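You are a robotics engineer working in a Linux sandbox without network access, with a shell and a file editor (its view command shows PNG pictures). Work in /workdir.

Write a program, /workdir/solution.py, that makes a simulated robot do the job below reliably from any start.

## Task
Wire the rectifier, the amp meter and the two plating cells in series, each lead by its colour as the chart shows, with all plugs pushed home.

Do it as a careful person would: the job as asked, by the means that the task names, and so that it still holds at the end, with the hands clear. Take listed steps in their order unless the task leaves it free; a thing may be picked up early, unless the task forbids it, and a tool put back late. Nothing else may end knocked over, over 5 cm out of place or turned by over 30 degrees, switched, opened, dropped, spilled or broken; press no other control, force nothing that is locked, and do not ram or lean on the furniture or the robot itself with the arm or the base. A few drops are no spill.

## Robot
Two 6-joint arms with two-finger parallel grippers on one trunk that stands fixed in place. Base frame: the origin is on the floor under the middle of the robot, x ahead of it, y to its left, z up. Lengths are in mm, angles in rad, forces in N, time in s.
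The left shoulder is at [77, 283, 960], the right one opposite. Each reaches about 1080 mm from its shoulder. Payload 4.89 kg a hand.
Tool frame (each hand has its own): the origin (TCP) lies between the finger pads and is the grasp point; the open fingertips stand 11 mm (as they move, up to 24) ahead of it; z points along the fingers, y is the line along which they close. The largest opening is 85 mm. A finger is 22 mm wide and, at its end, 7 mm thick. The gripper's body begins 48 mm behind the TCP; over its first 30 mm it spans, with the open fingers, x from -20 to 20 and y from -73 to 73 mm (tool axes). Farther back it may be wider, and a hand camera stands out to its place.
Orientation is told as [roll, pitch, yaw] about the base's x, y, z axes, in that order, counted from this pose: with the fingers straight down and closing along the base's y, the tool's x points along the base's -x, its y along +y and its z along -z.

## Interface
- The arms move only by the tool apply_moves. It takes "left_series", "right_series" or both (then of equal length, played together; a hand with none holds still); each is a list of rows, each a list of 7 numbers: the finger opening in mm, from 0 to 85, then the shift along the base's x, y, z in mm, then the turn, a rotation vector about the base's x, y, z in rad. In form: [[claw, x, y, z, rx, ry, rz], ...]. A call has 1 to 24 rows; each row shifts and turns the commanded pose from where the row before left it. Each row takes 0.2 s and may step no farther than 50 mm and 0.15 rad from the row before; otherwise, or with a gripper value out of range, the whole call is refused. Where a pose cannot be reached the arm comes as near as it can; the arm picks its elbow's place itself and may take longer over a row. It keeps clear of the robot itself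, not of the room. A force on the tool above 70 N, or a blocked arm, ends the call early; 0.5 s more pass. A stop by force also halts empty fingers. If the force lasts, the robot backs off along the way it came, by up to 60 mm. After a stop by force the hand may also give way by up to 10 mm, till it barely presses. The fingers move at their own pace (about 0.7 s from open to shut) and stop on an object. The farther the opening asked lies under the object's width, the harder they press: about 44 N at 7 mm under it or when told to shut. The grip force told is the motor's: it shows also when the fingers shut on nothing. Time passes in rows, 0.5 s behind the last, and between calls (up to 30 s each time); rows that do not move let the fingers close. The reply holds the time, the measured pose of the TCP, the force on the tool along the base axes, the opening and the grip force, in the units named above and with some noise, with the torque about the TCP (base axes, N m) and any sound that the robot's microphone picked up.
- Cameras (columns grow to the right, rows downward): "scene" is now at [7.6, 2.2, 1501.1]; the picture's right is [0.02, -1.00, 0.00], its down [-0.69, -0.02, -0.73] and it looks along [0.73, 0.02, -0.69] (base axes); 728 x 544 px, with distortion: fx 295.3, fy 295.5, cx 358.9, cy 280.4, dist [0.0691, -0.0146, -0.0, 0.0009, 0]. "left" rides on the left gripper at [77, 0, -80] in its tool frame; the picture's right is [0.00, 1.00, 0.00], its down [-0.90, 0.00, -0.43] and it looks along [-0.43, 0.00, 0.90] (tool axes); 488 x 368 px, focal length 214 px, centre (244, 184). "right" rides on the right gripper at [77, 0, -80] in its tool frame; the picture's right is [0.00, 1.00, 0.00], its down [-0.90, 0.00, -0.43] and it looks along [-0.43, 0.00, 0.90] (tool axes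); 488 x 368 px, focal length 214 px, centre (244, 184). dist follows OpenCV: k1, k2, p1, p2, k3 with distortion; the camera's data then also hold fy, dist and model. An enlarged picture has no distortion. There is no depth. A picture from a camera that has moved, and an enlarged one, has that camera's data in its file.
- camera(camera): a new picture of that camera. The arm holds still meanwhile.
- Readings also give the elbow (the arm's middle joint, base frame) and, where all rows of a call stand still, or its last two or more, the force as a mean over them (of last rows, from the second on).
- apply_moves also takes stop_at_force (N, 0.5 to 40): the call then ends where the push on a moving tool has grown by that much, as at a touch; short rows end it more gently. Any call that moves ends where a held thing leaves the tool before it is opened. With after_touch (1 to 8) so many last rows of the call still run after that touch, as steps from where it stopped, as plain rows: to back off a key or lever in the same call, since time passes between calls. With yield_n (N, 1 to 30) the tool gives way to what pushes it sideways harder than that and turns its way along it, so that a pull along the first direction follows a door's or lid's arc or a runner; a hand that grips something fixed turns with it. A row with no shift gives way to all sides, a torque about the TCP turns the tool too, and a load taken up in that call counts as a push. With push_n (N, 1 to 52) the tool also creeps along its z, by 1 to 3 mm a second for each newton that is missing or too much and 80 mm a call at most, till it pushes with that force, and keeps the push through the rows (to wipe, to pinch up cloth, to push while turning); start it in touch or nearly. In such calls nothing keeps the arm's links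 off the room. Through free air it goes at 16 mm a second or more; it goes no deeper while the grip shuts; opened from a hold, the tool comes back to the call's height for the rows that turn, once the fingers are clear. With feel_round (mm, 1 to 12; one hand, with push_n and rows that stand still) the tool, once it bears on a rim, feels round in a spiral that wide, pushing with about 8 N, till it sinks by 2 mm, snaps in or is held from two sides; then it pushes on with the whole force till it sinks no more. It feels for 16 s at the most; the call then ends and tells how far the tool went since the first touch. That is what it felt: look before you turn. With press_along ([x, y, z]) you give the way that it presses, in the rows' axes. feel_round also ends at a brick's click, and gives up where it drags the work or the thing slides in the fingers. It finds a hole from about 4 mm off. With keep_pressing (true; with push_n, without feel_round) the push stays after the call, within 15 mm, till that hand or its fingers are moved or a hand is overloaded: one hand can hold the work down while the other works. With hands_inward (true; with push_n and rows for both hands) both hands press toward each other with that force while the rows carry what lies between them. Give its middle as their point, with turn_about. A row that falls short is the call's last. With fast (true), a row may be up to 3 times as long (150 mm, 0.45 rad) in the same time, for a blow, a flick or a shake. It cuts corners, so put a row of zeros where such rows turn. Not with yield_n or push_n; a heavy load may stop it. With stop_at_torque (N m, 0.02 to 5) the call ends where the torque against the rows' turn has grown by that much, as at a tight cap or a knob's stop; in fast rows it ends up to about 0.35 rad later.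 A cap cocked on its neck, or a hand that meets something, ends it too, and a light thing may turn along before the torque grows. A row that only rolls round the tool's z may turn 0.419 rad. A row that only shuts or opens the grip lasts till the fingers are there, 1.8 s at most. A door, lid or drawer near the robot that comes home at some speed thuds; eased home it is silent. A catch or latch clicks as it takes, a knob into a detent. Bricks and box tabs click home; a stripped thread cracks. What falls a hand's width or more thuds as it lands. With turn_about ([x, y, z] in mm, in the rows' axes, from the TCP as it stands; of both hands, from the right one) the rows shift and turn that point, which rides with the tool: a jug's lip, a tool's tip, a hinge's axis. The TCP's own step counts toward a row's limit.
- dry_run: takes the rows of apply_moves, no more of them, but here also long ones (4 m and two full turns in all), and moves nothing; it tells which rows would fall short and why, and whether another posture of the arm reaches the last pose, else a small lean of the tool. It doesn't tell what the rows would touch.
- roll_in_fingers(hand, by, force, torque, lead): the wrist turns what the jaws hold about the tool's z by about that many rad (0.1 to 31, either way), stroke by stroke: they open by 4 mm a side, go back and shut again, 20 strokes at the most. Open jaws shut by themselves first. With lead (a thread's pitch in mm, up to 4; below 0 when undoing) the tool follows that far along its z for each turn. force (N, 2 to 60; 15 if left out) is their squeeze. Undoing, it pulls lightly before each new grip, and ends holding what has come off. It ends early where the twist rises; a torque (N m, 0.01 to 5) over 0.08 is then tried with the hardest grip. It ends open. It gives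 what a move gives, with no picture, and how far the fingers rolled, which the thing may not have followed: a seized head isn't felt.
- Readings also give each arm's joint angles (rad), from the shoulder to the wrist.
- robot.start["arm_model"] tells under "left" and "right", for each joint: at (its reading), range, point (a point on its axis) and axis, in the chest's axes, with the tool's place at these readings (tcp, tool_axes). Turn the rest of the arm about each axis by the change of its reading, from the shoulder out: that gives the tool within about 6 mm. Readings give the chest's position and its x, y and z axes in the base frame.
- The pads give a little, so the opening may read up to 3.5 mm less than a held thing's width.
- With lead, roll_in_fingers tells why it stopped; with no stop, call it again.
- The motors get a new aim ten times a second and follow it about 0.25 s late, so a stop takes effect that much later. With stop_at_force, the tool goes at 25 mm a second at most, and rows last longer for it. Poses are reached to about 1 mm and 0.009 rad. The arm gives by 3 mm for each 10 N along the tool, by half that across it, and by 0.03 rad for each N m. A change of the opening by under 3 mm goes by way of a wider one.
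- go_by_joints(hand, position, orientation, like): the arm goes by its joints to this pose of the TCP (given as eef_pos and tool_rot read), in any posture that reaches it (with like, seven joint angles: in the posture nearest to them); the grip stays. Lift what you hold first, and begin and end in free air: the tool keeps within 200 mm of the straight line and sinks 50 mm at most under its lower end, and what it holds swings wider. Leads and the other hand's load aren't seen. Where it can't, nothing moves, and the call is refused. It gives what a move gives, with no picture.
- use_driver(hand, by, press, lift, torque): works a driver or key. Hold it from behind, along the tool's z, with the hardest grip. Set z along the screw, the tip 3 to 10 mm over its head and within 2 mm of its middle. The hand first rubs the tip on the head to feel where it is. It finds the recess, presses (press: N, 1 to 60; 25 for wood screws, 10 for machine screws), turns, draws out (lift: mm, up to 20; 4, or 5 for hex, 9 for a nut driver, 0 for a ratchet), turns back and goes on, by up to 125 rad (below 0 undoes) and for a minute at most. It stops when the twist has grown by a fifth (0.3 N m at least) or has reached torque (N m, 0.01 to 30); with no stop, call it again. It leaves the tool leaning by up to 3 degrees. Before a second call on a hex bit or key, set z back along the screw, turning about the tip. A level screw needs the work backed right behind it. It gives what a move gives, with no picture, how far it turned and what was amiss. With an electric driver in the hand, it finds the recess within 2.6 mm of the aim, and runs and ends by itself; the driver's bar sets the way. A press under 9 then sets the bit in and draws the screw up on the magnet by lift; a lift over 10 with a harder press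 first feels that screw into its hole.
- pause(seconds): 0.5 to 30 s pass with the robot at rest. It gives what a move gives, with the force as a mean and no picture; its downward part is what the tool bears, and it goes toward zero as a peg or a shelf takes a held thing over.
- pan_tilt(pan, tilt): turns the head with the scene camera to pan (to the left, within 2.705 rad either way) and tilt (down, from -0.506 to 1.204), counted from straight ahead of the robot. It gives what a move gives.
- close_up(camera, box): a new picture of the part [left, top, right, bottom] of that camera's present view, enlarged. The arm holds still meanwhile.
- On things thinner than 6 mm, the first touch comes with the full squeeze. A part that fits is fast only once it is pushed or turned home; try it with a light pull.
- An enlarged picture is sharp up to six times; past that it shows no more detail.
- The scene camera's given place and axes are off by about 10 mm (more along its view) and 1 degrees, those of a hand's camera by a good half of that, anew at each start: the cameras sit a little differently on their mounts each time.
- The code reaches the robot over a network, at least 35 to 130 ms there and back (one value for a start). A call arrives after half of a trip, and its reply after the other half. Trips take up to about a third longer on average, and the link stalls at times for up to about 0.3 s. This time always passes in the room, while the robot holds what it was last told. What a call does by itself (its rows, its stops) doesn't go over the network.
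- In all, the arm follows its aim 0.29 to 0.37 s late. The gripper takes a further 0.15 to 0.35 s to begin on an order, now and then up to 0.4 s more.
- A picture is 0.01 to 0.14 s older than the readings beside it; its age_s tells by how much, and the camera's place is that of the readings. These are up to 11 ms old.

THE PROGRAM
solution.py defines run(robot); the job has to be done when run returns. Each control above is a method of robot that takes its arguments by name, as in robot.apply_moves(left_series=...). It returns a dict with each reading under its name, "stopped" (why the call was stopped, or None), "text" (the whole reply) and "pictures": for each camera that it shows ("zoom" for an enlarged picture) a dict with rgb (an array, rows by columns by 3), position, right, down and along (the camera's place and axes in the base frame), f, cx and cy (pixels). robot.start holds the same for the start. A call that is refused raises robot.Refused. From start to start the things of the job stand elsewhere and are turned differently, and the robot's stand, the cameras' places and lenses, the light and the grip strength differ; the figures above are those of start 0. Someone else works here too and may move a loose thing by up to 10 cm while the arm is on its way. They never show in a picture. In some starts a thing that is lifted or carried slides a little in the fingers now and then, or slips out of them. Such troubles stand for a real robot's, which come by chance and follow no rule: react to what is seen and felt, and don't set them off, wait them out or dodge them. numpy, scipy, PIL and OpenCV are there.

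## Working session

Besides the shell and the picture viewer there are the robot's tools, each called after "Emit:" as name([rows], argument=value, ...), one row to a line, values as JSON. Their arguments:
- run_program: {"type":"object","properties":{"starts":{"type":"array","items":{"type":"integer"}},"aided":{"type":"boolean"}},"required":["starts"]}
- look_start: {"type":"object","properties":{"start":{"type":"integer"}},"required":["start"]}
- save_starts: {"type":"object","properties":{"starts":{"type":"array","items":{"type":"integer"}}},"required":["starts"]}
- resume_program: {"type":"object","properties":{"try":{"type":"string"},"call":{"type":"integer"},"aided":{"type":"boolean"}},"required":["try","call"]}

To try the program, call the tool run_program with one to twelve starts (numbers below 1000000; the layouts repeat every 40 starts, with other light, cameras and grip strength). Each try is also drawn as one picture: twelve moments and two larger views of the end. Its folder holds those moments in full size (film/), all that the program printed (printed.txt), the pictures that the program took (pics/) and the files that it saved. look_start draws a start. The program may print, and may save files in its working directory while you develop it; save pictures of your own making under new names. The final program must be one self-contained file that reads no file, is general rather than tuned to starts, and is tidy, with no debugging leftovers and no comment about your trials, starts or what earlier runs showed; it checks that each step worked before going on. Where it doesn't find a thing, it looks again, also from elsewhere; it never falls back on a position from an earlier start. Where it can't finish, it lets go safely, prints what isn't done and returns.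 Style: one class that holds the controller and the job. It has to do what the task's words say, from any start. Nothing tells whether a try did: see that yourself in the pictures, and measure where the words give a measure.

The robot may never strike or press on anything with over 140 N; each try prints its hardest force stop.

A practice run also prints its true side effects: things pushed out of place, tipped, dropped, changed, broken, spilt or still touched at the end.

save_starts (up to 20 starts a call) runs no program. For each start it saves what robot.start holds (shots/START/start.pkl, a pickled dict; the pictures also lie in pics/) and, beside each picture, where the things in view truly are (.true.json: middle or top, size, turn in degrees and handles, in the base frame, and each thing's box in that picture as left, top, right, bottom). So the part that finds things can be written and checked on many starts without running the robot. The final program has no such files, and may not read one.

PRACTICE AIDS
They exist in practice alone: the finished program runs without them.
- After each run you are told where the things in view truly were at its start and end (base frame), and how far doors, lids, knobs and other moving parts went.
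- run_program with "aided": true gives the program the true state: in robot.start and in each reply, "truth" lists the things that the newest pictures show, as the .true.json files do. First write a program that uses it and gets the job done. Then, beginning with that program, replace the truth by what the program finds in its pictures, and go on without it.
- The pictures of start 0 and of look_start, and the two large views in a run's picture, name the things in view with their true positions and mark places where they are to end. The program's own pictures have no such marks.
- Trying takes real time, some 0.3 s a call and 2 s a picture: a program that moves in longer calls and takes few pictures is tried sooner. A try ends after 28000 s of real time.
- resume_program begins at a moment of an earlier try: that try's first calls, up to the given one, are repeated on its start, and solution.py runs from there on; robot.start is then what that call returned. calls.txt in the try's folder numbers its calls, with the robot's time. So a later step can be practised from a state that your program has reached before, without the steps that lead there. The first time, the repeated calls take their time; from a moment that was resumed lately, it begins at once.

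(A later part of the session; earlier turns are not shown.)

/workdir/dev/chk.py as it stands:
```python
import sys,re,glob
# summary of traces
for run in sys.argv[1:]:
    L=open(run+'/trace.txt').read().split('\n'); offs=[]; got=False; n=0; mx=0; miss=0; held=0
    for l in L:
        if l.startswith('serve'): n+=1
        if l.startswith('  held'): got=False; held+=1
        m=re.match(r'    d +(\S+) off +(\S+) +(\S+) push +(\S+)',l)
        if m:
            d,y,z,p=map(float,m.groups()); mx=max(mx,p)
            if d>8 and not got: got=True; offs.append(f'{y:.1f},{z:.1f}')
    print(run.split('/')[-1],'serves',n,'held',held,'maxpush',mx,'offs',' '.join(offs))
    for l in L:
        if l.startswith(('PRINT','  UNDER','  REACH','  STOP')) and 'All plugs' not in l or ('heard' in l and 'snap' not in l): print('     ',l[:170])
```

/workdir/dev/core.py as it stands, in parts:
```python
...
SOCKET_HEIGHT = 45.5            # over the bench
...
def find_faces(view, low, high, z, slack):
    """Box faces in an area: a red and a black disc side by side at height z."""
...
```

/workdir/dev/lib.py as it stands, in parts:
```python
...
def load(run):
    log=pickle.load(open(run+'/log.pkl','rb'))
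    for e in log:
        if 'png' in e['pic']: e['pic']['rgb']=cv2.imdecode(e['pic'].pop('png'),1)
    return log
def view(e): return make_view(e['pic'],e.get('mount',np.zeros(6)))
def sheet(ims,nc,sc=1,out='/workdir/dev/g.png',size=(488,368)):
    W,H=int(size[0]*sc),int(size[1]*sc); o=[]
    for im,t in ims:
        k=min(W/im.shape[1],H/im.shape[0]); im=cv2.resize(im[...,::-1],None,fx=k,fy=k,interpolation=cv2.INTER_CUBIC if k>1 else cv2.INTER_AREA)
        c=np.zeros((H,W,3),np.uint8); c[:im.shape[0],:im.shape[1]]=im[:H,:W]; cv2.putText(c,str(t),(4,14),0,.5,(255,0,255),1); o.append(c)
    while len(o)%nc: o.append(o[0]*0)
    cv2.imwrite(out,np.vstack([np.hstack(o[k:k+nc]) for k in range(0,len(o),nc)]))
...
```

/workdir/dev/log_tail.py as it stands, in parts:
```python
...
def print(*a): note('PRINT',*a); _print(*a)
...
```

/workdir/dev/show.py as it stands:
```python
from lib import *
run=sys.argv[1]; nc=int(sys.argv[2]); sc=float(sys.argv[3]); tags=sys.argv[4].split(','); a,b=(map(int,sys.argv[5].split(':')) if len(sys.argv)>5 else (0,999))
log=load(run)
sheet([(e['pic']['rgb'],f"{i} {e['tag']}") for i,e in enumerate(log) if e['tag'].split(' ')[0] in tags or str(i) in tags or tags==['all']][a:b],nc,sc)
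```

Emit:
run_program(starts=[161,166,170,171,173,175,176,177,139,138,124,179], aided=true)

```text
start 161: the program ran to its end; ended at 810 s after 483 calls; force stops 0; side effects: none; picture: runs/024_start161/film.png
truly, at the start (base frame, mm): red lead middle [731.0, 200.0, 743.0]; red plug middle [812.0, 259.0, 746.0], turned -84.0 degrees; red plug middle [827.0, 165.0, 746.0], turned -82.0 degrees; yellow lead middle [620.0, -38.0, 746.0]; yellow plug middle [712.0, 7.0, 746.0], turned -92.0 degrees; yellow plug middle [707.0, -89.0, 746.0], turned -92.0 degrees; blue lead middle [673.0, -258.0, 743.0]; blue plug middle [747.0, -188.0, 746.0], turned -74.0 degrees; blue plug middle [772.0, -280.0, 746.0], turned -74.0 degrees; black lead middle [643.0, -87.0, 743.0]; black plug middle [803.0, 206.0, 746.0], turned -91.0 degrees; black plug middle [774.0, -393.0, 746.0], turned -93.0 degrees; nickel cell middle [915.0, -319.0, 801.0], turned -95.0 degrees
truly, at the end (base frame, mm): red lead middle [780.0, 69.0, 767.0]; red plug middle [868.0, 130.0, 785.0], turned -86.0 degrees; red plug middle [863.0, 19.0, 785.0], turned -83.0 degrees; yellow lead middle [783.0, -91.0, 773.0]; yellow plug middle [871.0, -45.0, 785.0], turned -83.0 degrees; yellow plug middle [873.0, -126.0, 785.0], turned -89.0 degrees; blue lead middle [778.0, -230.0, 773.0]; blue plug middle [873.0, -190.0, 785.0], turned -90.0 degrees; blue plug middle [860.0, -282.0, 785.0], turned -95.0 degrees; black lead middle [683.0, -83.0, 752.0]; black plug middle [864.0, 193.0, 785.0], turned -86.0 degrees; black plug middle [854.0, -346.0, 785.0], turned -95.0 degrees
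All plugs are home.

start 166: the program ran to its end; ended at 791 s after 459 calls; force stops 0; side effects: none; picture: runs/024_start166/film.png
truly, at the start (base frame, mm): red lead middle [610.0, 212.0, 743.0]; red plug middle [694.0, 268.0, 746.0], turned -84.0 degrees; red plug middle [704.0, 173.0, 746.0], turned -84.0 degrees; yellow lead middle [536.0, 63.0, 743.0]; yellow plug middle [631.0, 99.0, 746.0], turned -97.0 degrees; yellow plug middle [619.0, 4.0, 746.0], turned -97.0 degrees; blue lead middle [618.0, -193.0, 743.0]; blue plug middle [719.0, -184.0, 746.0], turned -113.0 degrees; blue plug middle [682.0, -272.0, 746.0], turned -113.0 degrees; black lead middle [491.0, -67.0, 688.0]; black plug middle [625.0, 222.0, 748.0], turned -76.0 degrees; black plug middle [621.0, -363.0, 748.0], turned -108.0 degrees; rectifier middle [826.0, 175.0, 799.0], turned -85.0 degrees; nickel cell middle [809.0, -318.0, 801.0], turned -94.0 degrees; copper cell middle [830.0, -162.0, 801.0], turned -92.0 degrees; amp meter middle [816.0, 3.0, 794.0], turned -84.0 degrees
truly, at the end (base frame, mm): red lead middle [684.0, 83.0, 765.0]; red plug middle [767.0, 138.0, 785.0], turned -86.0 degrees; red plug middle [773.0, 37.0, 785.0], turned -90.0 degrees; yellow lead middle [685.0, -78.0, 773.0]; yellow plug middle [773.0, -27.0, 785.0], turned -90.0 degrees; yellow plug middle [773.0, -130.0, 785.0], turned -91.0 degrees; blue lead middle [675.0, -229.0, 773.0]; blue plug middle [771.0, -193.0, 785.0], turned -91.0 degrees; blue plug middle [754.0, -282.0, 785.0], turned -94.0 degrees; black lead middle [574.0, -88.0, 760.0]; black plug middle [762.0, 202.0, 785.0], turned 125.0 degrees; black plug middle [750.0, -346.0, 785.0], turned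 -127.0 degrees; nickel cell middle [814.0, -318.0, 801.0], turned -94.0 degrees; carbon pad middle [790.0, 595.0, 744.0], turned -90.0 degrees
All plugs are home.

start 170: the program ran to its end; ended at 786 s after 448 calls; force stops 0; side effects: none; picture: runs/024_start170/film.png
truly, at the start (base frame, mm): red lead middle [579.0, 261.0, 743.0]; red plug middle [680.0, 272.0, 746.0], turned -112.0 degrees; red plug middle [645.0, 184.0, 746.0], turned -112.0 degrees; yellow lead middle [541.0, -2.0, 743.0]; yellow plug middle [599.0, 81.0, 746.0], turned -63.0 degrees; yellow plug middle [642.0, -5.0, 746.0], turned -63.0 degrees; blue lead middle [624.0, -243.0, 743.0]; blue plug middle [672.0, -155.0, 746.0], turned -56.0 degrees; blue plug middle [726.0, -233.0, 746.0], turned -56.0 degrees; black lead middle [486.0, 71.0, 679.0]; black plug middle [626.0, 352.0, 748.0], turned -75.0 degrees; black plug middle [601.0, -224.0, 748.0], turned -110.0 degrees; copper cell middle [831.0, -69.0, 801.0], turned -91.0 degrees; nickel cell middle [825.0, -231.0, 801.0], turned -90.0 degrees; amp meter middle [827.0, 89.0, 794.0], turned -93.0 degrees
truly, at the end (base frame, mm): red lead middle [676.0, 180.0, 774.0]; red plug middle [757.0, 237.0, 785.0], turned -92.0 degrees; red plug middle [770.0, 123.0, 785.0], turned -92.0 degrees; yellow lead middle [681.0, 13.0, 773.0]; yellow plug middle [768.0, 60.0, 785.0], turned -93.0 degrees; yellow plug middle [772.0, -35.0, 785.0], turned -91.0 degrees; blue lead middle [681.0, -147.0, 768.0]; blue plug middle [771.0, -99.0, 785.0], turned -92.0 degrees; blue plug middle [765.0, -199.0, 785.0], turned -90.0 degrees; black lead middle [598.0, 37.0, 754.0]; black plug middle [760.0, 301.0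, 785.0], turned -88.0 degrees; black plug middle [765.0, -263.0, 785.0], turned -90.0 degrees; rectifier middle [820.0, 266.0, 799.0], turned -93.0 degrees; nickel cell middle [827.0, -231.0, 801.0], turned -90.0 degrees
black lead at the nickel cell: the fingers met something over the plug
All plugs are home.

start 171: the program ran to its end; ended at 734 s after 433 calls; force stops 0; side effects: none; picture: runs/024_start171/film.png
truly, at the start (base frame, mm): red lead middle [624.0, 128.0, 743.0]; red plug middle [721.0, 157.0, 746.0], turned -101.0 degrees; red plug middle [702.0, 64.0, 746.0], turned -101.0 degrees; yellow lead middle [611.0, 10.0, 743.0]; yellow plug middle [713.0, 9.0, 746.0], turned -119.0 degrees; yellow plug middle [667.0, -75.0, 746.0], turned -119.0 degrees; blue lead middle [631.0, -260.0, 743.0]; blue plug middle [724.0, -220.0, 746.0], turned -94.0 degrees; blue plug middle [716.0, -315.0, 746.0], turned -95.0 degrees; black lead middle [560.0, 3.0, 735.0]; black plug middle [641.0, 327.0, 746.0], turned -79.0 degrees; black plug middle [764.0, -260.0, 746.0], turned -78.0 degrees; rectifier middle [882.0, 171.0, 799.0], turned -88.0 degrees; nickel cell middle [863.0, -314.0, 801.0], turned -92.0 degrees; copper cell middle [878.0, -155.0, 801.0], turned -88.0 degrees
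truly, at the end (base frame, mm): red lead middle [729.0, 81.0, 772.0]; red plug middle [821.0, 137.0, 785.0], turned -88.0 degrees; red plug middle [810.0, 31.0, 785.0], turned -80.0 degrees; yellow lead middle [733.0, -84.0, 773.0]; yellow plug middle [820.0, -32.0, 785.0], turned -81.0 degrees; yellow plug middle [822.0, -123.0, 785.0], turned -89.0 degrees; blue lead middle [727.0, -230.0, 772.0]; blue plug middle [823.0, -187.0, 785.0], turned -90.0 degrees; blue plug middle [808.0, -282.0, 785.0], turned -91.0 degrees; black lead middle [640.0, -57.0, 752.0]; black plug middle [819.0, 201.0, 785.0], turned -88.0 degrees; black plug middle [807.0, -345.0, 785.0], turned -91.0 degrees; nickel cell middle [869.0, -314.0, 801.0], turned -91.0 degrees
All plugs are home.

start 173: the program ran to its end; ended at 746 s after 448 calls; force stops 0; side effects: none; picture: runs/024_start173/film.png
truly, at the start (base frame, mm): red lead middle [658.0, 154.0, 743.0]; red plug middle [757.0, 171.0, 746.0], turned -108.0 degrees; red plug middle [727.0, 80.0, 746.0], turned -108.0 degrees; yellow lead middle [585.0, -27.0, 743.0]; yellow plug middle [674.0, 23.0, 746.0], turned -89.0 degrees; yellow plug middle [676.0, -73.0, 746.0], turned -89.0 degrees; blue lead middle [588.0, -177.0, 743.0]; blue plug middle [675.0, -127.0, 746.0], turned -88.0 degrees; blue plug middle [679.0, -222.0, 746.0], turned -88.0 degrees; black lead middle [544.0, 29.0, 691.0]; black plug middle [679.0, 318.0, 748.0], turned -76.0 degrees; black plug middle [677.0, -268.0, 748.0], turned -108.0 degrees; rectifier middle [859.0, 205.0, 799.0], turned -92.0 degrees
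truly, at the end (base frame, mm): red lead middle [716.0, 140.0, 774.0]; red plug middle [791.0, 197.0, 785.0], turned -99.0 degrees; red plug middle [813.0, 76.0, 785.0], turned -97.0 degrees; yellow lead middle [727.0, -34.0, 772.0]; yellow plug middle [805.0, 13.0, 785.0], turned -99.0 degrees; yellow plug middle [823.0, -81.0, 785.0], turned -90.0 degrees; blue lead middle [734.0, -193.0, 773.0]; blue plug middle [823.0, -145.0, 785.0], turned -90.0 degrees; blue plug middle [821.0, -242.0, 785.0], turned -88.0 degrees; black lead middle [664.0, -41.0, 753.0]; black plug middle [800.0, 260.0, 785.0], turned -99.0 degrees; black plug middle [823.0, -305.0, 785.0], turned -89.0 degrees
All plugs are home.

start 175: the program ran to its end; ended at 793 s after 445 calls; force stops 0; side effects: none; picture: runs/024_start175/film.png
truly, at the start (base frame, mm): red lead middle [648.0, 118.0, 743.0]; red plug middle [734.0, 172.0, 746.0], turned -86.0 degrees; red plug middle [740.0, 78.0, 746.0], turned -86.0 degrees; yellow lead middle [569.0, -4.0, 743.0]; yellow plug middle [670.0, 3.0, 746.0], turned -115.0 degrees; yellow plug middle [630.0, -85.0, 746.0], turned -115.0 degrees; blue lead middle [560.0, -236.0, 746.0]; blue plug middle [640.0, -173.0, 746.0], turned -80.0 degrees; blue plug middle [656.0, -268.0, 746.0], turned -79.0 degrees; black lead middle [554.0, -86.0, 731.0]; black plug middle [621.0, 240.0, 746.0], turned -77.0 degrees; black plug middle [762.0, -343.0, 746.0], turned -76.0 degrees; rectifier middle [885.0, 165.0, 799.0], turned -90.0 degrees; nickel cell middle [873.0, -329.0, 801.0], turned -80.0 degrees; amp meter middle [879.0, -6.0, 794.0], turned -93.0 degrees; copper cell middle [885.0, -163.0, 801.0], turned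 -90.0 degrees
truly, at the end (base frame, mm): red lead middle [735.0, 78.0, 774.0]; red plug middle [823.0, 133.0, 785.0], turned -90.0 degrees; red plug middle [823.0, 24.0, 785.0], turned -90.0 degrees; yellow lead middle [735.0, -86.0, 773.0]; yellow plug middle [823.0, -40.0, 785.0], turned -90.0 degrees; yellow plug middle [823.0, -131.0, 785.0], turned -90.0 degrees; blue lead middle [729.0, -253.0, 774.0]; blue plug middle [823.0, -195.0, 785.0], turned -90.0 degrees; blue plug middle [808.0, -307.0, 785.0], turned -81.0 degrees; black lead middle [658.0, -99.0, 752.0]; black plug middle [823.0, 197.0, 785.0], turned -90.0 degrees; black plug middle [819.0, -370.0, 785.0], turned -81.0 degrees; nickel cell middle [875.0, -328.0, 801.0], turned -81.0 degrees
All plugs are home.

start 176: the program ran to its end; ended at 748 s after 428 calls; force stops 0; side effects: none; picture: runs/024_start176/film.png
truly, at the start (base frame, mm): red lead middle [728.0, 226.0, 743.0]; red plug middle [822.0, 263.0, 746.0], turned -97.0 degrees; red plug middle [811.0, 169.0, 746.0], turned -97.0 degrees; yellow lead middle [658.0, 35.0, 743.0]; yellow plug middle [709.0, 124.0, 746.0], turned -58.0 degrees; yellow plug middle [760.0, 42.0, 746.0], turned -58.0 degrees; blue lead middle [666.0, -127.0, 743.0]; blue plug middle [714.0, -39.0, 746.0], turned -56.0 degrees; blue plug middle [767.0, -117.0, 746.0], turned -56.0 degrees; black lead middle [583.0, 95.0, 675.0]; black plug middle [673.0, 404.0, 748.0], turned -64.0 degrees; black plug middle [739.0, -172.0, 748.0], turned -99.0 degrees
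truly, at the end (base frame, mm): red lead middle [784.0, 224.0, 774.0]; red plug middle [870.0, 281.0, 785.0], turned -92.0 degrees; red plug middle [873.0, 167.0, 785.0], turned -90.0 degrees; yellow lead middle [784.0, 61.0, 773.0]; yellow plug middle [873.0, 103.0, 785.0], turned -90.0 degrees; yellow plug middle [873.0, 19.0, 785.0], turned -91.0 degrees; blue lead middle [785.0, -96.0, 773.0]; blue plug middle [872.0, -45.0, 785.0], turned -92.0 degrees; blue plug middle [873.0, -148.0, 785.0], turned -90.0 degrees; black lead middle [704.0, 55.0, 755.0]; black plug middle [871.0, 345.0, 785.0], turned -92.0 degrees; black plug middle [873.0, -212.0, 785.0], turned -108.0 degrees
All plugs are home.

start 177: the program ran to its end; ended at 749 s after 446 calls; force stops 0; side effects: none; picture: runs/024_start177/film.png
truly, at the start (base frame, mm): red lead middle [615.0, 141.0, 743.0]; red plug middle [714.0, 160.0, 746.0], turned -107.0 degrees; red plug middle [686.0, 69.0, 746.0], turned -107.0 degrees; yellow lead middle [568.0, -43.0, 743.0]; yellow plug middle [659.0, 3.0, 746.0], turned -91.0 degrees; yellow plug middle [656.0, -93.0, 746.0], turned -91.0 degrees; blue lead middle [592.0, -257.0, 743.0]; blue plug middle [652.0, -175.0, 746.0], turned -64.0 degrees; blue plug middle [694.0, -260.0, 746.0], turned -64.0 degrees; black lead middle [519.0, -46.0, 742.0]; black plug middle [681.0, 245.0, 746.0], turned -93.0 degrees; black plug middle [648.0, -354.0, 746.0], turned -93.0 degrees; rectifier middle [833.0, 222.0, 799.0], turned -90.0 degrees; nickel cell middle [835.0, -280.0, 801.0], turned -90.0 degrees; copper cell middle [809.0, -115.0, 801.0], turned -86.0 degrees; amp meter middle [835.0, 45.0, 794.0], turned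 -90.0 degrees
truly, at the end (base frame, mm): red lead middle [685.0, 132.0, 773.0]; red plug middle [771.0, 189.0, 785.0], turned -90.0 degrees; red plug middle [773.0, 76.0, 785.0], turned -89.0 degrees; yellow lead middle [673.0, -34.0, 773.0]; yellow plug middle [773.0, 13.0, 785.0], turned -90.0 degrees; yellow plug middle [748.0, -87.0, 785.0], turned -86.0 degrees; blue lead middle [675.0, -206.0, 771.0]; blue plug middle [752.0, -151.0, 785.0], turned -87.0 degrees; blue plug middle [773.0, -248.0, 785.0], turned -90.0 degrees; black lead middle [615.0, -41.0, 752.0]; black plug middle [771.0, 254.0, 785.0], turned -90.0 degrees; black plug middle [773.0, -312.0, 785.0], turned -90.0 degrees; nickel cell middle [835.0, -280.0, 801.0], turned -90.0 degrees; rectifier middle [833.0, 222.0, 799.0], turned -90.0 degrees; carbon pad middle [790.0, 645.0, 744.0], turned -90.0 degrees
All plugs are home.

start 139: the program ran to its end; ended at 839 s after 489 calls; force stops 0; side effects: none; picture: runs/024_start139/film.png
truly, at the start (base frame, mm): red lead middle [608.0, 143.0, 745.0]; red plug middle [669.0, 225.0, 746.0], turned -65.0 degrees; red plug middle [708.0, 138.0, 746.0], turned -64.0 degrees; yellow lead middle [595.0, 46.0, 744.0]; yellow plug middle [689.0, 75.0, 747.0], turned -106.0 degrees; yellow plug middle [677.0, -18.0, 746.0], turned -98.0 degrees; blue lead middle [572.0, -172.0, 743.0]; blue plug middle [649.0, -106.0, 746.0], turned -77.0 degrees; blue plug middle [670.0, -199.0, 746.0], turned -77.0 degrees; black lead middle [481.0, 41.0, 672.0]; black plug middle [566.0, 351.0, 748.0], turned -64.0 degrees; black plug middle [634.0, -228.0, 748.0], turned -102.0 degrees; nickel cell middle [812.0, -225.0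, 801.0], turned -93.0 degrees; rectifier middle [835.0, 265.0, 799.0], turned -90.0 degrees; copper cell middle [826.0, -68.0, 801.0], turned -87.0 degrees
truly, at the end (base frame, mm): red lead middle [674.0, 184.0, 772.0]; red plug middle [773.0, 233.0, 785.0], turned -90.0 degrees; red plug middle [750.0, 126.0, 785.0], turned -91.0 degrees; yellow lead middle [670.0, 9.0, 771.0]; yellow plug middle [749.0, 62.0, 785.0], turned -91.0 degrees; yellow plug middle [767.0, -36.0, 785.0], turned -89.0 degrees; blue lead middle [681.0, -148.0, 773.0]; blue plug middle [768.0, -100.0, 785.0], turned -89.0 degrees; blue plug middle [772.0, -194.0, 785.0], turned -89.0 degrees; black lead middle [603.0, 7.0, 754.0]; black plug middle [773.0, 297.0, 785.0], turned -90.0 degrees; black plug middle [773.0, -258.0, 785.0], turned -101.0 degrees; rectifier middle [835.0, 265.0, 799.0], turned -90.0 degrees; nickel cell middle [834.0, -225.0, 801.0], turned -89.0 degrees
yellow lead at the copper cell: the plug sits askew in the fingers
All plugs are home.

start 138: the program ran to its end; ended at 982 s after 552 calls; force stops 0; side effects: none; picture: runs/024_start138/film.png
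truly, at the start (base frame, mm): red lead middle [687.0, 193.0, 745.0]; red plug middle [786.0, 216.0, 746.0], turned -105.0 degrees; red plug middle [761.0, 124.0, 746.0], turned -105.0 degrees; yellow lead middle [696.0, -68.0, 744.0]; yellow plug middle [744.0, 22.0, 746.0], turned -55.0 degrees; yellow plug middle [797.0, -57.0, 746.0], turned -57.0 degrees; blue lead middle [654.0, -191.0, 744.0]; blue plug middle [755.0, -185.0, 746.0], turned -114.0 degrees; blue plug middle [716.0, -272.0, 746.0], turned -113.0 degrees; black lead middle [717.0, 62.0, 743.0]; black plug middle [905.0, 338.0, 746.0], turned -98.0 degrees; black plug middle [817.0, -256.0, 746.0], turned -99.0 degrees; rectifier middle [929.0, 220.0, 799.0], turned -92.0 degrees
truly, at the end (base frame, mm): red lead middle [782.0, 132.0, 774.0]; red plug middle [866.0, 190.0, 785.0], turned -92.0 degrees; red plug middle [873.0, 77.0, 785.0], turned -90.0 degrees; yellow lead middle [784.0, -38.0, 764.0]; yellow plug middle [873.0, 13.0, 785.0], turned -90.0 degrees; yellow plug middle [866.0, -81.0, 785.0], turned -85.0 degrees; blue lead middle [783.0, -195.0, 770.0]; blue plug middle [871.0, -145.0, 785.0], turned -86.0 degrees; blue plug middle [869.0, -253.0, 785.0], turned -88.0 degrees; black lead middle [741.0, 7.0, 753.0]; black plug middle [868.0, 255.0, 785.0], turned -92.0 degrees; black plug middle [872.0, -317.0, 785.0], turned -88.0 degrees
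black lead at the rectifier: the fingers did not close on the plug alone
black lead at the nickel cell: the plug is not where it was seen
black lead at the nickel cell: the plug has moved
All plugs are home.

start 124: the program ran to its end; ended at 764 s after 425 calls; force stops 0; side effects: none; picture: runs/024_start124/film.png
truly, at the start (base frame, mm): red lead middle [612.0, 161.0, 744.0]; red plug middle [687.0, 229.0, 746.0], turned -75.0 degrees; red plug middle [710.0, 137.0, 746.0], turned -77.0 degrees; yellow lead middle [629.0, 47.0, 743.0]; yellow plug middle [730.0, 55.0, 746.0], turned -114.0 degrees; yellow plug middle [691.0, -33.0, 746.0], turned -114.0 degrees; blue lead middle [665.0, -208.0, 743.0]; blue plug middle [718.0, -122.0, 746.0], turned -60.0 degrees; blue plug middle [766.0, -205.0, 746.0], turned -60.0 degrees; black lead middle [597.0, 34.0, 743.0]; black plug middle [753.0, 330.0, 746.0], turned -90.0 degrees; black plug middle [737.0, -270.0, 746.0], turned -92.0 degrees; rectifier middle [861.0, 212.0, 799.0], turned -90.0 degrees
truly, at the end (base frame, mm): red lead middle [720.0, 117.0, 768.0]; red plug middle [799.0, 179.0, 785.0], turned -90.0 degrees; red plug middle [812.0, 72.0, 785.0], turned -88.0 degrees; yellow lead middle [729.0, -35.0, 773.0]; yellow plug middle [815.0, 8.0, 785.0], turned -88.0 degrees; yellow plug middle [821.0, -75.0, 785.0], turned -93.0 degrees; blue lead middle [730.0, -195.0, 773.0]; blue plug middle [818.0, -139.0, 785.0], turned -93.0 degrees; blue plug middle [815.0, -254.0, 785.0], turned -85.0 degrees; black lead middle [689.0, -23.0, 754.0]; black plug middle [799.0, 243.0, 785.0], turned -90.0 degrees; black plug middle [820.0, -317.0, 785.0], turned -85.0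 degrees
All plugs are home.

start 179: the program ran to its end; ended at 1020 s after 606 calls; force stops 0; side effects: none; picture: runs/024_start179/film.png
truly, at the start (base frame, mm): red lead middle [608.0, 143.0, 745.0]; red plug middle [669.0, 225.0, 746.0], turned -65.0 degrees; red plug middle [708.0, 138.0, 746.0], turned -64.0 degrees; yellow lead middle [595.0, 46.0, 744.0]; yellow plug middle [689.0, 75.0, 747.0], turned -106.0 degrees; yellow plug middle [677.0, -17.0, 746.0], turned -98.0 degrees; blue lead middle [572.0, -172.0, 743.0]; blue plug middle [649.0, -106.0, 746.0], turned -77.0 degrees; blue plug middle [670.0, -199.0, 746.0], turned -77.0 degrees; black lead middle [481.0, 42.0, 672.0]; black plug middle [566.0, 351.0, 748.0], turned -64.0 degrees; black plug middle [634.0, -228.0, 748.0], turned -102.0 degrees; rectifier middle [835.0, 265.0, 799.0], turned -90.0 degrees; nickel cell middle [812.0, -224.0, 801.0], turned -93.0 degrees
truly, at the end (base frame, mm): red lead middle [685.0, 180.0, 772.0]; red plug middle [773.0, 233.0, 785.0], turned -90.0 degrees; red plug middle [773.0, 127.0, 785.0], turned -89.0 degrees; yellow lead middle [687.0, 19.0, 762.0]; yellow plug middle [773.0, 63.0, 785.0], turned -90.0 degrees; yellow plug middle [768.0, -36.0, 785.0], turned -88.0 degrees; blue lead middle [684.0, -157.0, 764.0]; blue plug middle [770.0, -100.0, 785.0], turned -89.0 degrees; blue plug middle [768.0, -197.0, 785.0], turned -86.0 degrees; black lead middle [605.0, 3.0, 755.0]; black plug middle [773.0, 297.0, 785.0], turned -90.0 degrees; black plug middle [771.0, -260.0, 785.0], turned -83.0 degrees; rectifier middle [835.0, 265.0, 799.0], turned -90.0 degrees; nickel cell middle [832.0, -225.0, 801.0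], turned -87.0 degrees
blue lead at the copper cell: the copper cell's sockets were not seen
All plugs are home.
```

```bash
cd /workdir; python dev/chk.py runs/024_*; for s in 179 138; do echo == $s; grep -v '^    d ' runs/024_start$s/trace.txt | cut -c1-220 | grep -v seated.*gap ; done
```

```text
024_start124 serves 8 held 8 maxpush 15.8 offs -0.2,-0.6 0.2,-0.1 0.4,-0.1 -0.0,0.5 -0.0,0.1 0.3,0.1 0.0,0.7 -0.3,0.3
      PRINT slide 28.0 pic 23
024_start138 serves 12 held 8 maxpush 22.5 offs 0.1,0.2 0.3,-0.3 0.1,-0.1 -0.1,-0.0 0.3,0.2 0.5,0.5 -0.1,0.4 -0.4,0.5
      PRINT black lead at the rectifier: the fingers did not close on the plug alone
        call 354 heard: thud
      PRINT black lead at the nickel cell: the plug is not where it was seen
        UNDER 23 aside [ 20. -35.   0.] call 412 pic 75
      PRINT black lead at the nickel cell: the plug has moved
      PRINT search
        UNDER 30 aside [ 20. -35.   0.] call 485 pic 91
024_start139 serves 9 held 10 maxpush 19.3 offs 0.3,-0.2 0.3,-0.1 -0.3,0.6 0.5,0.4 0.5,-1.7 0.3,0.3 0.1,0.3 0.5,0.4
      PRINT yellow lead at the copper cell: the plug sits askew in the fingers
        UNDER 10 aside [ -0. -10.   0.] call 428 pic 73
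024_start161 serves 8 held 8 maxpush 17.6 offs 0.1,-0.2 -0.0,-0.2 -0.6,0.4 0.2,0.3 0.3,0.1 -0.0,0.3 -0.0,0.3 -0.1,0.3
      PRINT slide 28.0 pic 23
        UNDER 6 aside [5. 9. 0.] call 414 pic 64
024_start166 serves 8 held 8 maxpush 18.0 offs 0.5,-0.0 -0.3,-0.3 0.4,0.3 0.1,0.2 -0.9,0.0 -0.1,-0.3 0.9,0.6 -0.0,-0.3
        UNDER 16 aside [20.  0.  0.] call 396 pic 64
024_start170 serves 9 held 8 maxpush 18.0 offs 0.3,0.4 0.2,-0.5 0.1,-0.4 0.1,-0.3 0.4,0.5 0.5,0.7 0.3,-0.1 -0.0,0.4
        STOP call 373 ['play', 'play', 'move', '<genexpr>', 'reach_in'] stopped in row 3 (right hand): the force on the tool changed by as much as was asked; the 
      PRINT black lead at the nickel cell: the fingers met something over the plug
        UNDER 7 aside [0. 0. 0.] call 390 pic 68
024_start171 serves 8 held 8 maxpush 19.1 offs -0.4,-0.8 -0.0,-0.3 0.1,-0.6 0.0,-0.5 0.1,-0.5 -0.0,0.4 0.3,0.8 -0.1,-0.0
        UNDER 9 aside [5. 9. 0.] call 372 pic 64
024_start173 serves 8 held 8 maxpush 18.2 offs 0.2,-0.1 -0.3,-0.5 -0.2,-0.8 0.3,-1.1 -0.5,-0.3 -0.0,-0.3 0.2,0.3 0.3,0.4
        STOP call 317 ['play', 'play', 'move', 'withdraw', 'rise'] stopped in row 1 (left hand): the force on the tool changed by as much as was asked; the c
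        STOP call 319 ['play', 'play', 'move', 'withdraw', 'rise'] stopped in row 1 (left hand): the force on the tool changed by as much as was asked; the c
        UNDER -6 aside [0. 0. 0.] call 386 pic 64
024_start175 serves 8 held 8 maxpush 18.4 offs 0.1,-1.0 0.3,-0.4 0.5,-0.7 0.1,-0.3 0.3,-0.1 -0.0,0.2 0.1,0.1 0.5,-0.3
024_start176 serves 8 held 8 maxpush 20.6 offs 0.4,0.1 0.1,-0.4 0.5,0.1 0.3,0.3 0.1,0.5 0.2,0.3 0.1,0.2 0.2,0.1
024_start177 serves 8 held 8 maxpush 18.0 offs 0.1,-0.3 -0.5,-0.3 0.2,0.1 0.4,0.3 -0.5,0.7 -0.2,0.4 -0.4,0.4 0.4,0.5
        UNDER -7 aside [0. 0. 0.] call 383 pic 64
024_start179 serves 9 held 9 maxpush 22.8 offs -0.0,-0.3 -0.3,-0.5 0.0,0.7 -0.6,0.9 -0.5,-1.9 0.1,0.0 0.3,0.3 -0.3,-0.2
      PRINT blue lead at the copper cell: the copper cell's sockets were not seen
        UNDER 16 aside [ -0. -40.   0.] call 283 pic 46
        UNDER 17 aside [ 10. -17.   0.] call 535 pic 76
== 179
survey pic 13 [('red', 0.91), ('red', 0.91), ('yel', 0.88), ('yel', 0.86), ('blu', 0.86), ('blu', 0.85), ('bla', 0.9), ('bla', 0.89)] seated 0
serve ('amp meter', -1) yellow call 39 pic 14 (array([686.,  78., 747.]), array([-18.,  -0.,  13.]), {'opening': 28.0, 'fit': True, 'way': 0, 'cost': 0.0}, 2)
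  reach way 0 open 28.0 score 0.87 overhang -999
  held yellow gap 12.2 at [-1.52  1.28 23.61] ang [0.5 0.1 0.4] q 0.84
  call 93 heard: snap
survey pic 20 [('red', 0.92), ('red', 0.89), ('yel', 0.88), ('blu', 0.87), ('blu', 0.87), ('bla', 0.9), ('bla', 0.87)] seated 1
serve ('copper cell', 1) yellow call 113 pic 21 (array([681., -28., 747.]), array([-33.,  -0.,  13.]), {'opening': 28.0, 'fit': True, 'way': 0, 'cost': 0.0}, -38)
  reach way 0 open 28.0 score 0.87 overhang -999
  held yellow gap 12.0 at [-1.23 -0.28 24.67] ang [-0.3  1.  -1.2] q 0.89
  call 149 heard: snap
survey pic 27 [('red', 0.93), ('red', 0.91), ('blu', 0.88), ('blu', 0.87), ('bla', 0.9), ('bla', 0.87)] seated 2
serve ('nickel cell', 1) blue call 171 pic 28 (array([ 664., -199.,  748.]), array([13.,  0., 40.]), {'opening': 28.0, 'fit': True, 'way': 0, 'cost': 0.0}, 9)
  reach way 0 open 28.0 score 0.87 overhang -217
  held blue gap 12.0 at [-1.14 -0.27 22.41] ang [-0.1  1.3  0.5] q 0.86
  call 203 heard: snap
survey pic 34 [('red', 0.92), ('red', 0.91), ('blu', 0.89), ('bla', 0.91), ('bla', 0.86)] seated 3
serve ('copper cell', -1) blue call 225 pic 35 (array([674., -76., 746.]), array([31.,  0., -2.]), {'opening': 28.0, 'fit': True, 'way': 0, 'cost': 0.0}, -38)
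  reach way 0 open 28.0 score 0.91 overhang -87
PRINT blue lead at the copper cell: the copper cell's sockets were not seen
survey pic 44 [('red', 0.93), ('red', 0.91), ('blu', 0.84), ('bla', 0.9), ('bla', 0.89)] seated 3
serve ('copper cell', -1) blue call 272 pic 45 (array([633., -15., 748.]), array([ 12.,   0., -28.]), {'opening': 28.0, 'fit': True, 'way': 0, 'cost': 0.0}, -25)
  reach way 0 open 28.0 score 0.85 overhang 16
  UNDER 16 aside [ -0. -40.   0.] call 283 pic 46
  held blue gap 15.5 at [-1.86 -0.26 22.75] ang [ -1.2   0.4 -20.8] q 0.83
  call 312 heard: snap
survey pic 51 [('red', 0.92), ('red', 0.91), ('bla', 0.9), ('bla', 0.89)] seated 4
serve ('nickel cell', -1) black call 329 pic 52 (array([ 628., -227.,  748.]), array([-9.,  0., 19.]), {'opening': 28.0, 'fit': True, 'way': 0, 'cost': 0.0}, 15)
  reach way 0 open 28.0 score 0.87 overhang -26
  held black gap 11.9 at [-1.35 -0.19 22.91] ang [0.4 1.4 1.7] q 0.87
  held black gap 11.9 at [-1.6  -0.29 22.93] ang [0.3 1.2 1. ] q 0.85
  call 394 heard: snap
survey pic 60 [('red', 0.92), ('red', 0.91), ('bla', 0.93)] seated 5
serve ('rectifier', 1) black call 417 pic 61 (array([558., 357., 747.]), array([34.,  0.,  8.]), {'opening': 28.0, 'fit': True, 'way': 0, 'cost': 0.0}, 17)
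  reach way 0 open 28.0 score 0.95 overhang -290
  held black gap 12.1 at [-0.02  1.22 23.46] ang [ 0.2  1.3 -0.9] q 0.87
  call 453 heard: snap
survey pic 67 [('red', 0.92), ('red', 0.91)] seated 6
serve ('rectifier', -1) red call 472 pic 68 (array([656., 178., 747.]), array([53.,  0., -8.]), {'opening': 28.0, 'fit': True, 'way': 0, 'cost': 0.0}, 25)
  reach way 0 open 28.0 score 0.94 overhang -40
  held red gap 12.3 at [-2.16  1.56 23.52] ang [ 0.6  1.3 -0.2] q 0.89
  call 507 heard: snap
survey pic 74 [('red', 0.85)] seated 7
serve ('amp meter', 1) red call 526 pic 75 (array([704.,  42., 747.]), array([-71.,  -0.,   7.]), {'opening': 28.0, 'fit': True, 'way': 8, 'cost': 3.5999999999999996}, -34)
  reach way 0 open 20.0 score 0.8 overhang 17
  UNDER 17 aside [ 10. -17.   0.] call 535 pic 76
  held red gap 11.8 at [ 1.22  1.26 21.89] ang [ 0.3 -4.5  0.8] q 0.85
  call 568 heard: snap
PRINT All plugs are home.
== 138
survey pic 13 [('red', 0.88), ('red', 0.87), ('yel', 0.87), ('yel', 0.87), ('blu', 0.83), ('blu', 0.82), ('bla', 0.86), ('bla', 0.83)] seated 0
serve ('copper cell', 1) yellow call 35 pic 14 (array([793., -58., 747.]), array([ 33.,   0., -23.]), {'opening': 28.0, 'fit': True, 'way': 0, 'cost': 0.0}, 2)
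  reach way 0 open 28.0 score 0.93 overhang -999
  held yellow gap 12.1 at [-0.58  0.69 23.21] ang [ 0.1  2.2 -1.7] q 0.94
  call 73 heard: snap
survey pic 21 [('red', 0.87), ('red', 0.87), ('yel', 0.86), ('blu', 0.84), ('blu', 0.82), ('bla', 0.87), ('bla', 0.84)] seated 1
serve ('amp meter', -1) yellow call 90 pic 22 (array([743.,  35., 747.]), array([ 49.,  -0., -26.]), {'opening': 28.0, 'fit': True, 'way': 0, 'cost': 0.0}, -37)
  reach way 0 open 28.0 score 0.92 overhang -999
  held yellow gap 12.1 at [-1.21  1.33 24.09] ang [ 0.2 -0.7 -0.3] q 0.91
  call 121 heard: snap
survey pic 28 [('red', 0.87), ('red', 0.87), ('blu', 0.85), ('blu', 0.81), ('bla', 0.87), ('bla', 0.84)] seated 2
serve ('amp meter', 1) red call 141 pic 29 (array([759., 126., 747.]), array([-11.,  -0.,  10.]), {'opening': 28.0, 'fit': True, 'way': 0, 'cost': 0.0}, 11)
  reach way 0 open 28.0 score 0.93 overhang -85
  held red gap 12.1 at [-1.3   1.15 22.62] ang [-0.   0.5 -2.5] q 0.90
  call 174 heard: snap
survey pic 35 [('red', 0.88), ('blu', 0.85), ('blu', 0.81), ('bla', 0.87), ('bla', 0.85)] seated 3
serve ('rectifier', -1) red call 194 pic 36 (array([788., 202., 747.]), array([ 35.,   0., -10.]), {'opening': 28.0, 'fit': True, 'way': 0, 'cost': 0.0}, -38)
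  reach way 0 open 28.0 score 0.95 overhang -152
  held red gap 12.1 at [-0.1   1.02 23.77] ang [ 0.3  1.4 -0.3] q 0.93
  call 222 heard: snap
survey pic 42 [('blu', 0.84), ('blu', 0.81), ('bla', 0.87), ('bla', 0.84)] seated 4
serve ('copper cell', -1) blue call 241 pic 43 (array([ 764., -186.,  746.]), array([-30.,   0.,   4.]), {'opening': 28.0, 'fit': True, 'way': 0, 'cost': 0.0}, 31)
  reach way 0 open 28.0 score 0.89 overhang -69
  held blue gap 12.3 at [-1.14  0.55 23.52] ang [ 0.2  1.1 -1.9] q 0.94
  call 277 heard: snap
survey pic 49 [('blu', 0.84), ('bla', 0.86), ('bla', 0.85)] seated 5
serve ('nickel cell', 1) blue call 293 pic 50 (array([ 722., -273.,  746.]), array([-66.,   0.,   4.]), {'opening': 28.0, 'fit': True, 'way': 0, 'cost': 0.0}, -37)
  reach way 0 open 28.0 score 0.91 overhang -77
  held blue gap 11.9 at [-0.6   0.76 22.59] ang [ 0.6 -0.9 -0.6] q 0.87
  call 324 heard: snap
survey pic 57 [('bla', 0.85)] seated 6
serve ('rectifier', 1) black call 344 pic 58 (array([901., 339., 748.]), array([ -5.,   0., -39.]), {'opening': 28.0, 'fit': False, 'way': 17, 'cost': 23.0}, 37)
  reach way 17 open 28.0 score 0.94 overhang -120
PRINT black lead at the rectifier: the fingers did not close on the plug alone
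  call 354 heard: thud
survey pic 62 [('bla', 0.82), ('bla', 0.74)] seated 6
serve ('nickel cell', -1) black call 363 pic 63 (array([730., -62., 748.]), array([ 59.,   0., -44.]), {'opening': 28.0, 'fit': True, 'way': 0, 'cost': 0.0}, 18)
PRINT black lead at the nickel cell: the plug is not where it was seen
survey pic 68 [('bla', 0.82)] seated 6
serve ('rectifier', 1) black call 379 pic 69 (array([922., 340., 748.]), array([-11.,   0., -31.]), {'opening': 28.0, 'fit': False, 'way': 21, 'cost': 25.8}, 52)
  reach way 21 open 28.0 score 0.93 overhang -127
survey pic 73 [('bla', 0.84), ('bla', 0.74)] seated 6
serve ('nickel cell', -1) black call 404 pic 74 (array([747., -21., 751.]), array([ 47., -19., -41.]), {'opening': 28.0, 'fit': True, 'way': 0, 'cost': 0.0}, 30)
  reach way 4 open 28.0 score 0.66 overhang 23
  UNDER 23 aside [ 20. -35.   0.] call 412 pic 75
PRINT black lead at the nickel cell: the plug has moved
survey pic 78 [('bla', 0.85), ('bla', 0.76)] seated 6
serve ('rectifier', 1) black call 423 pic 79 (array([770., 262., 747.]), array([-15.,   0.,  10.]), {'opening': 28.0, 'fit': True, 'way': 0, 'cost': 0.0}, 38)
  reach way 0 open 28.0 score 0.96 overhang -38
  held black gap 12.2 at [-0.57  1.06 23.23] ang [-0.   1.8  0.1] q 0.87
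  call 453 heard: snap
survey pic 86 [] seated 7
PRINT search
serve ('nickel cell', -1) black call 477 pic 90 (array([ 814., -255.,  745.]), array([-8.,  0., -4.]), {'opening': 28.0, 'fit': True, 'way': 1, 'cost': 3.0}, 41)
  reach way 0 open 28.0 score 0.7 overhang 30
  UNDER 30 aside [ 20. -35.   0.] call 485 pic 91
  held black gap 12.2 at [-0.56  0.1  23.01] ang [ 0.5  1.3 -1.2] q 0.88
  call 516 heard: snap
PRINT All plugs are home.
```

```bash
cd /workdir/dev; cat lib.py; python show.py ../runs/024_start138 3 0.9 57,58,59,60,61,62; cp g.png m0.png; python show.py ../runs/024_start179 4 0.75 35,36,37,38,39,40,41,42,43,44,45,46; cp g.png m1.png; sed -n 344,362p ../runs/024_start138/calls.txt | cut -c1-260
```

```text
import pickle,cv2,numpy as np,sys,glob
sys.path.insert(0,'/workdir/dev')
from core import *
np.set_printoptions(precision=2,suppress=True,linewidth=200)
def load(run):
    log=pickle.load(open(run+'/log.pkl','rb'))
    for e in log:
        if 'png' in e['pic']: e['pic']['rgb']=cv2.imdecode(e['pic'].pop('png'),1)
    return log
def view(e): return make_view(e['pic'],e.get('mount',np.zeros(6)))
def sheet(ims,nc,sc=1,out='/workdir/dev/g.png',size=(488,368)):
    W,H=int(size[0]*sc),int(size[1]*sc); o=[]
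    for im,t in ims:
        k=min(W/im.shape[1],H/im.shape[0]); im=cv2.resize(im[...,::-1],None,fx=k,fy=k,interpolation=cv2.INTER_CUBIC if k>1 else cv2.INTER_AREA)
        c=np.zeros((H,W,3),np.uint8); c[:im.shape[0],:im.shape[1]]=im[:H,:W]; cv2.putText(c,str(t),(4,14),0,.5,(255,0,255),1); o.append(c)
    while len(o)%nc: o.append(o[0]*0)
    cv2.imwrite(out,np.vstack([np.hstack(o[k:k+nc]) for k in range(0,len(o),nc)]))
def tool(e):
    h=e['cam']; return np.array(e['st'][h+'_eef_pos']),Rotation.from_euler('xyz',e['st'][h+'_tool_rot']).as_matrix()@TOOL_DOWN
def draw(v,c,A,K=1,crop=None,im=None):
    im=cv2.resize(v['picture']['rgb'],None,fx=K,fy=K,interpolation=cv2.INTER_CUBIC) if im is None else im
    for p in project(v,outline(v,c,A,max(.6,2*pixel_size(v,c)/K))[0]): cv2.circle(im,tuple(((p*K-.5)*16).astype(int)),10,(0,255,0),-1,cv2.LINE_AA,4)
    if crop:
        m=(project(v,c)*K).astype(int); im=cv2.getRectSubPix(im,(crop,crop),tuple(map(float,m)))
    return im
def tplug(e,col,near,yaw=None):
    ts=[t for t in e['st']['truth'] if t['name']==col+' plug']
    if not ts: return None
    t=min(ts,key=lambda t:np.linalg.norm(np.array(t['centre'])-near)); A=plug_axes(np.radians(t['yaw']+90) if yaw is None else yaw,np.radians(t['tilt']-90))
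    return np.array(t['centre'])-2.5*A[:,0],A
344 593.6 s close_up
345 599.0 s apply_moves
346 603.1 s apply_moves
347 603.2 s camera
348 606.2 s apply_moves
349 606.3 s camera
350 608.1 s apply_moves
351 609.5 s apply_moves
352 610.9 s apply_moves
353 616.2 s apply_moves
354 618.1 s apply_moves
355 625.4 s apply_moves
356 627.3 s apply_moves
357 628.5 s apply_moves
358 628.5 s camera
359 630.1 s apply_moves
360 630.2 s close_up
361 633.4 s apply_moves
362 634.5 s apply_moves
```

View /workdir/dev/m0.png

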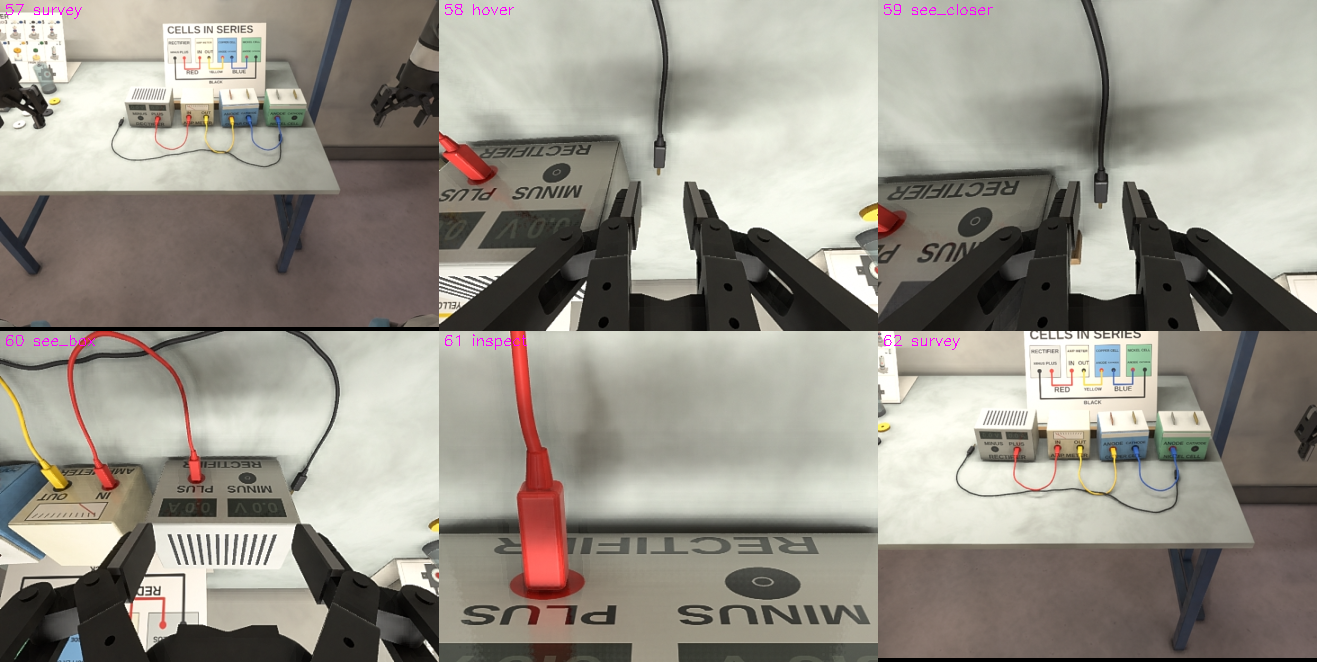

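View /workdir/dev/m1.png

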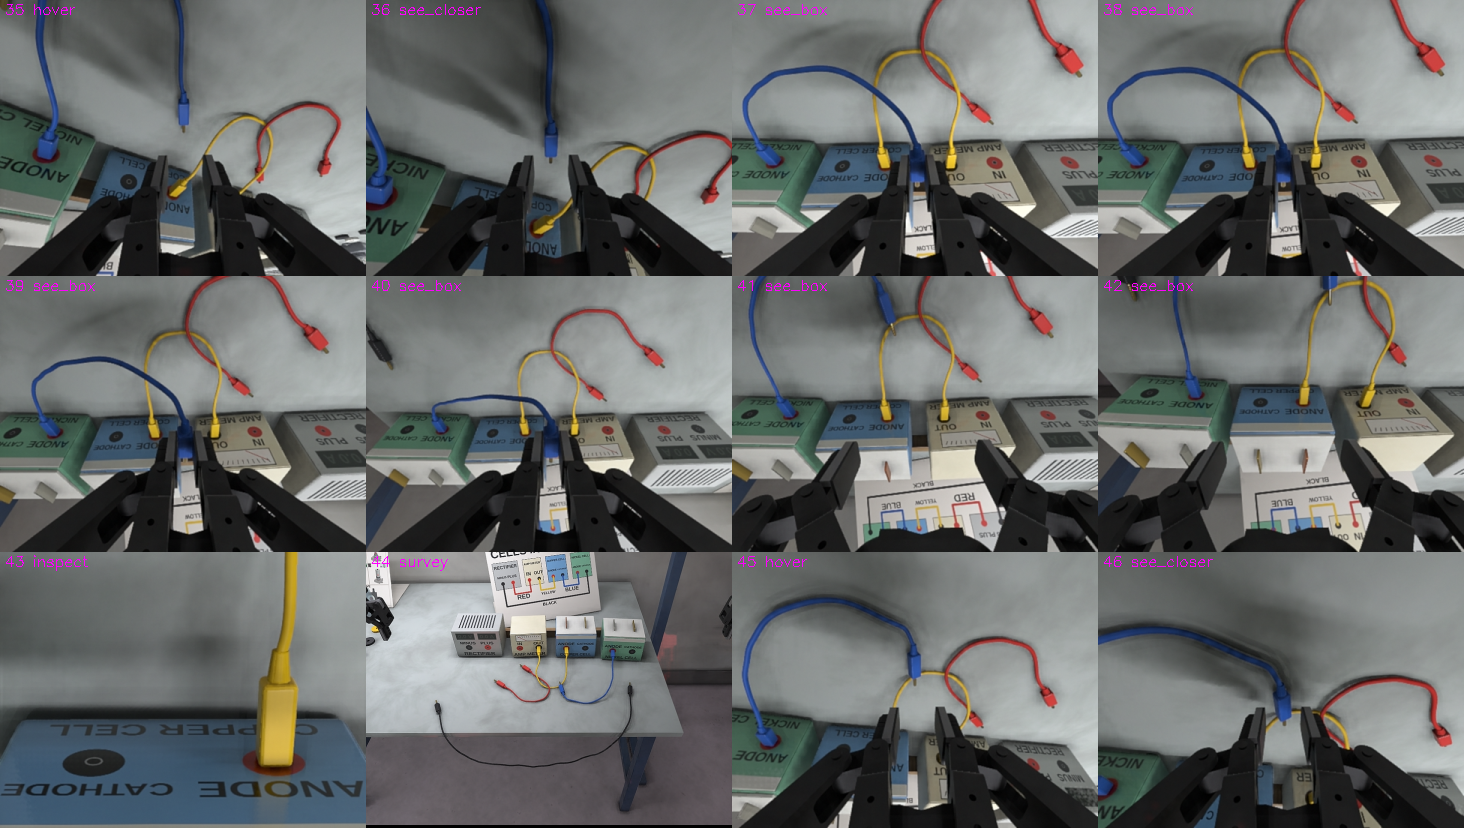

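```bash
cd /workdir/dev; python - <<'E'
from lib import *
log=load('../runs/024_start179')
for i in (27,33,34,35,37,41,42):
    e=log[i]; print(i,e['tag'],{k[:3]:(f['middle'].round(),round(float(f['yaw']),2)) for k,f in e['faces'].items()})
e=log[34]; v=view(e)
mid=np.array([f['middle'][:2] for f in e['faces'].values()])
fs=find_faces(v,mid.min(0)-(130,170),mid.max(0)+(130,170),e['bench']['scene']+SOCKET_HEIGHT,4)
for f in fs: print({k:(np.round(x,2)) for k,x in f.items() if k!='pixels'})
sheet([(e['pic']['rgb'],34)],1,2)
# finger gaps when shut
import collections
for r in sorted(glob.glob('../runs/02[34]_*')):
    L=load(r); g=[(e['st'][h+'_finger_gap']) for e in L for h in ('left','right') if e['st'][h+'_finger_gap']<9]
    if g: print(r,g)
E
```

```text
27 survey {'nic': (array([ 762., -222.,  785.]), -0.06), 'cop': (array([779., -66., 785.]), 0.01), 'rec': (array([786., 266., 787.]), 0.0), 'amp': (array([783.,  93., 787.]), 0.05)}
33 inspect {'nic': (array([ 763., -220.,  785.]), -0.07), 'cop': (array([744.,  13., 786.]), -0.03), 'rec': (array([786., 266., 787.]), 0.0), 'amp': (array([783.,  93., 787.]), 0.05)}
34 survey {'nic': (array([ 763., -220.,  785.]), -0.07), 'cop': (array([744.,  13., 786.]), -0.03), 'rec': (array([786., 266., 787.]), 0.0), 'amp': (array([783.,  93., 787.]), 0.05)}
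35 hover {'nic': (array([ 763., -220.,  785.]), -0.07), 'cop': (array([744.,  13., 786.]), -0.03), 'rec': (array([786., 266., 787.]), 0.0), 'amp': (array([783.,  93., 787.]), 0.05)}
37 see_box {'nic': (array([ 763., -220.,  785.]), -0.07), 'cop': (array([744.,  13., 786.]), -0.03), 'rec': (array([786., 266., 787.]), 0.0), 'amp': (array([783.,  93., 787.]), 0.05)}
41 see_box {'nic': (array([ 763., -220.,  785.]), -0.07), 'cop': (array([744.,  13., 786.]), -0.03), 'rec': (array([786., 266., 787.]), 0.0), 'amp': (array([783.,  93., 787.]), 0.05)}
42 see_box {'nic': (array([ 763., -220.,  785.]), -0.07), 'cop': (array([778., -66., 785.]), 0.01), 'rec': (array([786., 266., 787.]), 0.0), 'amp': (array([783.,  93., 787.]), 0.05)}
{'middle': array([782.68,  92.43, 785.64]), 'yaw': np.float64(0.04), 'quality': np.float64(0.9), 'tint': array([ 0.04, -0.14], dtype=float32), 'red_side': np.int64(1), 'misfit': np.float64(0.25)}
{'middle': array([796.21,  97.34, 785.64]), 'yaw': np.float64(0.51), 'quality': np.float64(0.7), 'tint': array([ 0.05, -0.14], dtype=float32), 'red_side': np.int64(1), 'misfit': np.float64(2.4)}
{'middle': array([786.71, 266.47, 785.64]), 'yaw': np.float64(-0.0), 'quality': np.float64(1.0), 'tint': array([ 0.04, -0.01], dtype=float32), 'red_side': np.int64(-1), 'misfit': np.float64(0.24)}
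{'middle': array([ 761.53, -220.45,  785.64]), 'yaw': np.float64(-0.07), 'quality': np.float64(0.91), 'tint': array([-0.33, -0.16], dtype=float32), 'red_side': np.int64(1), 'misfit': np.float64(0.21)}
```

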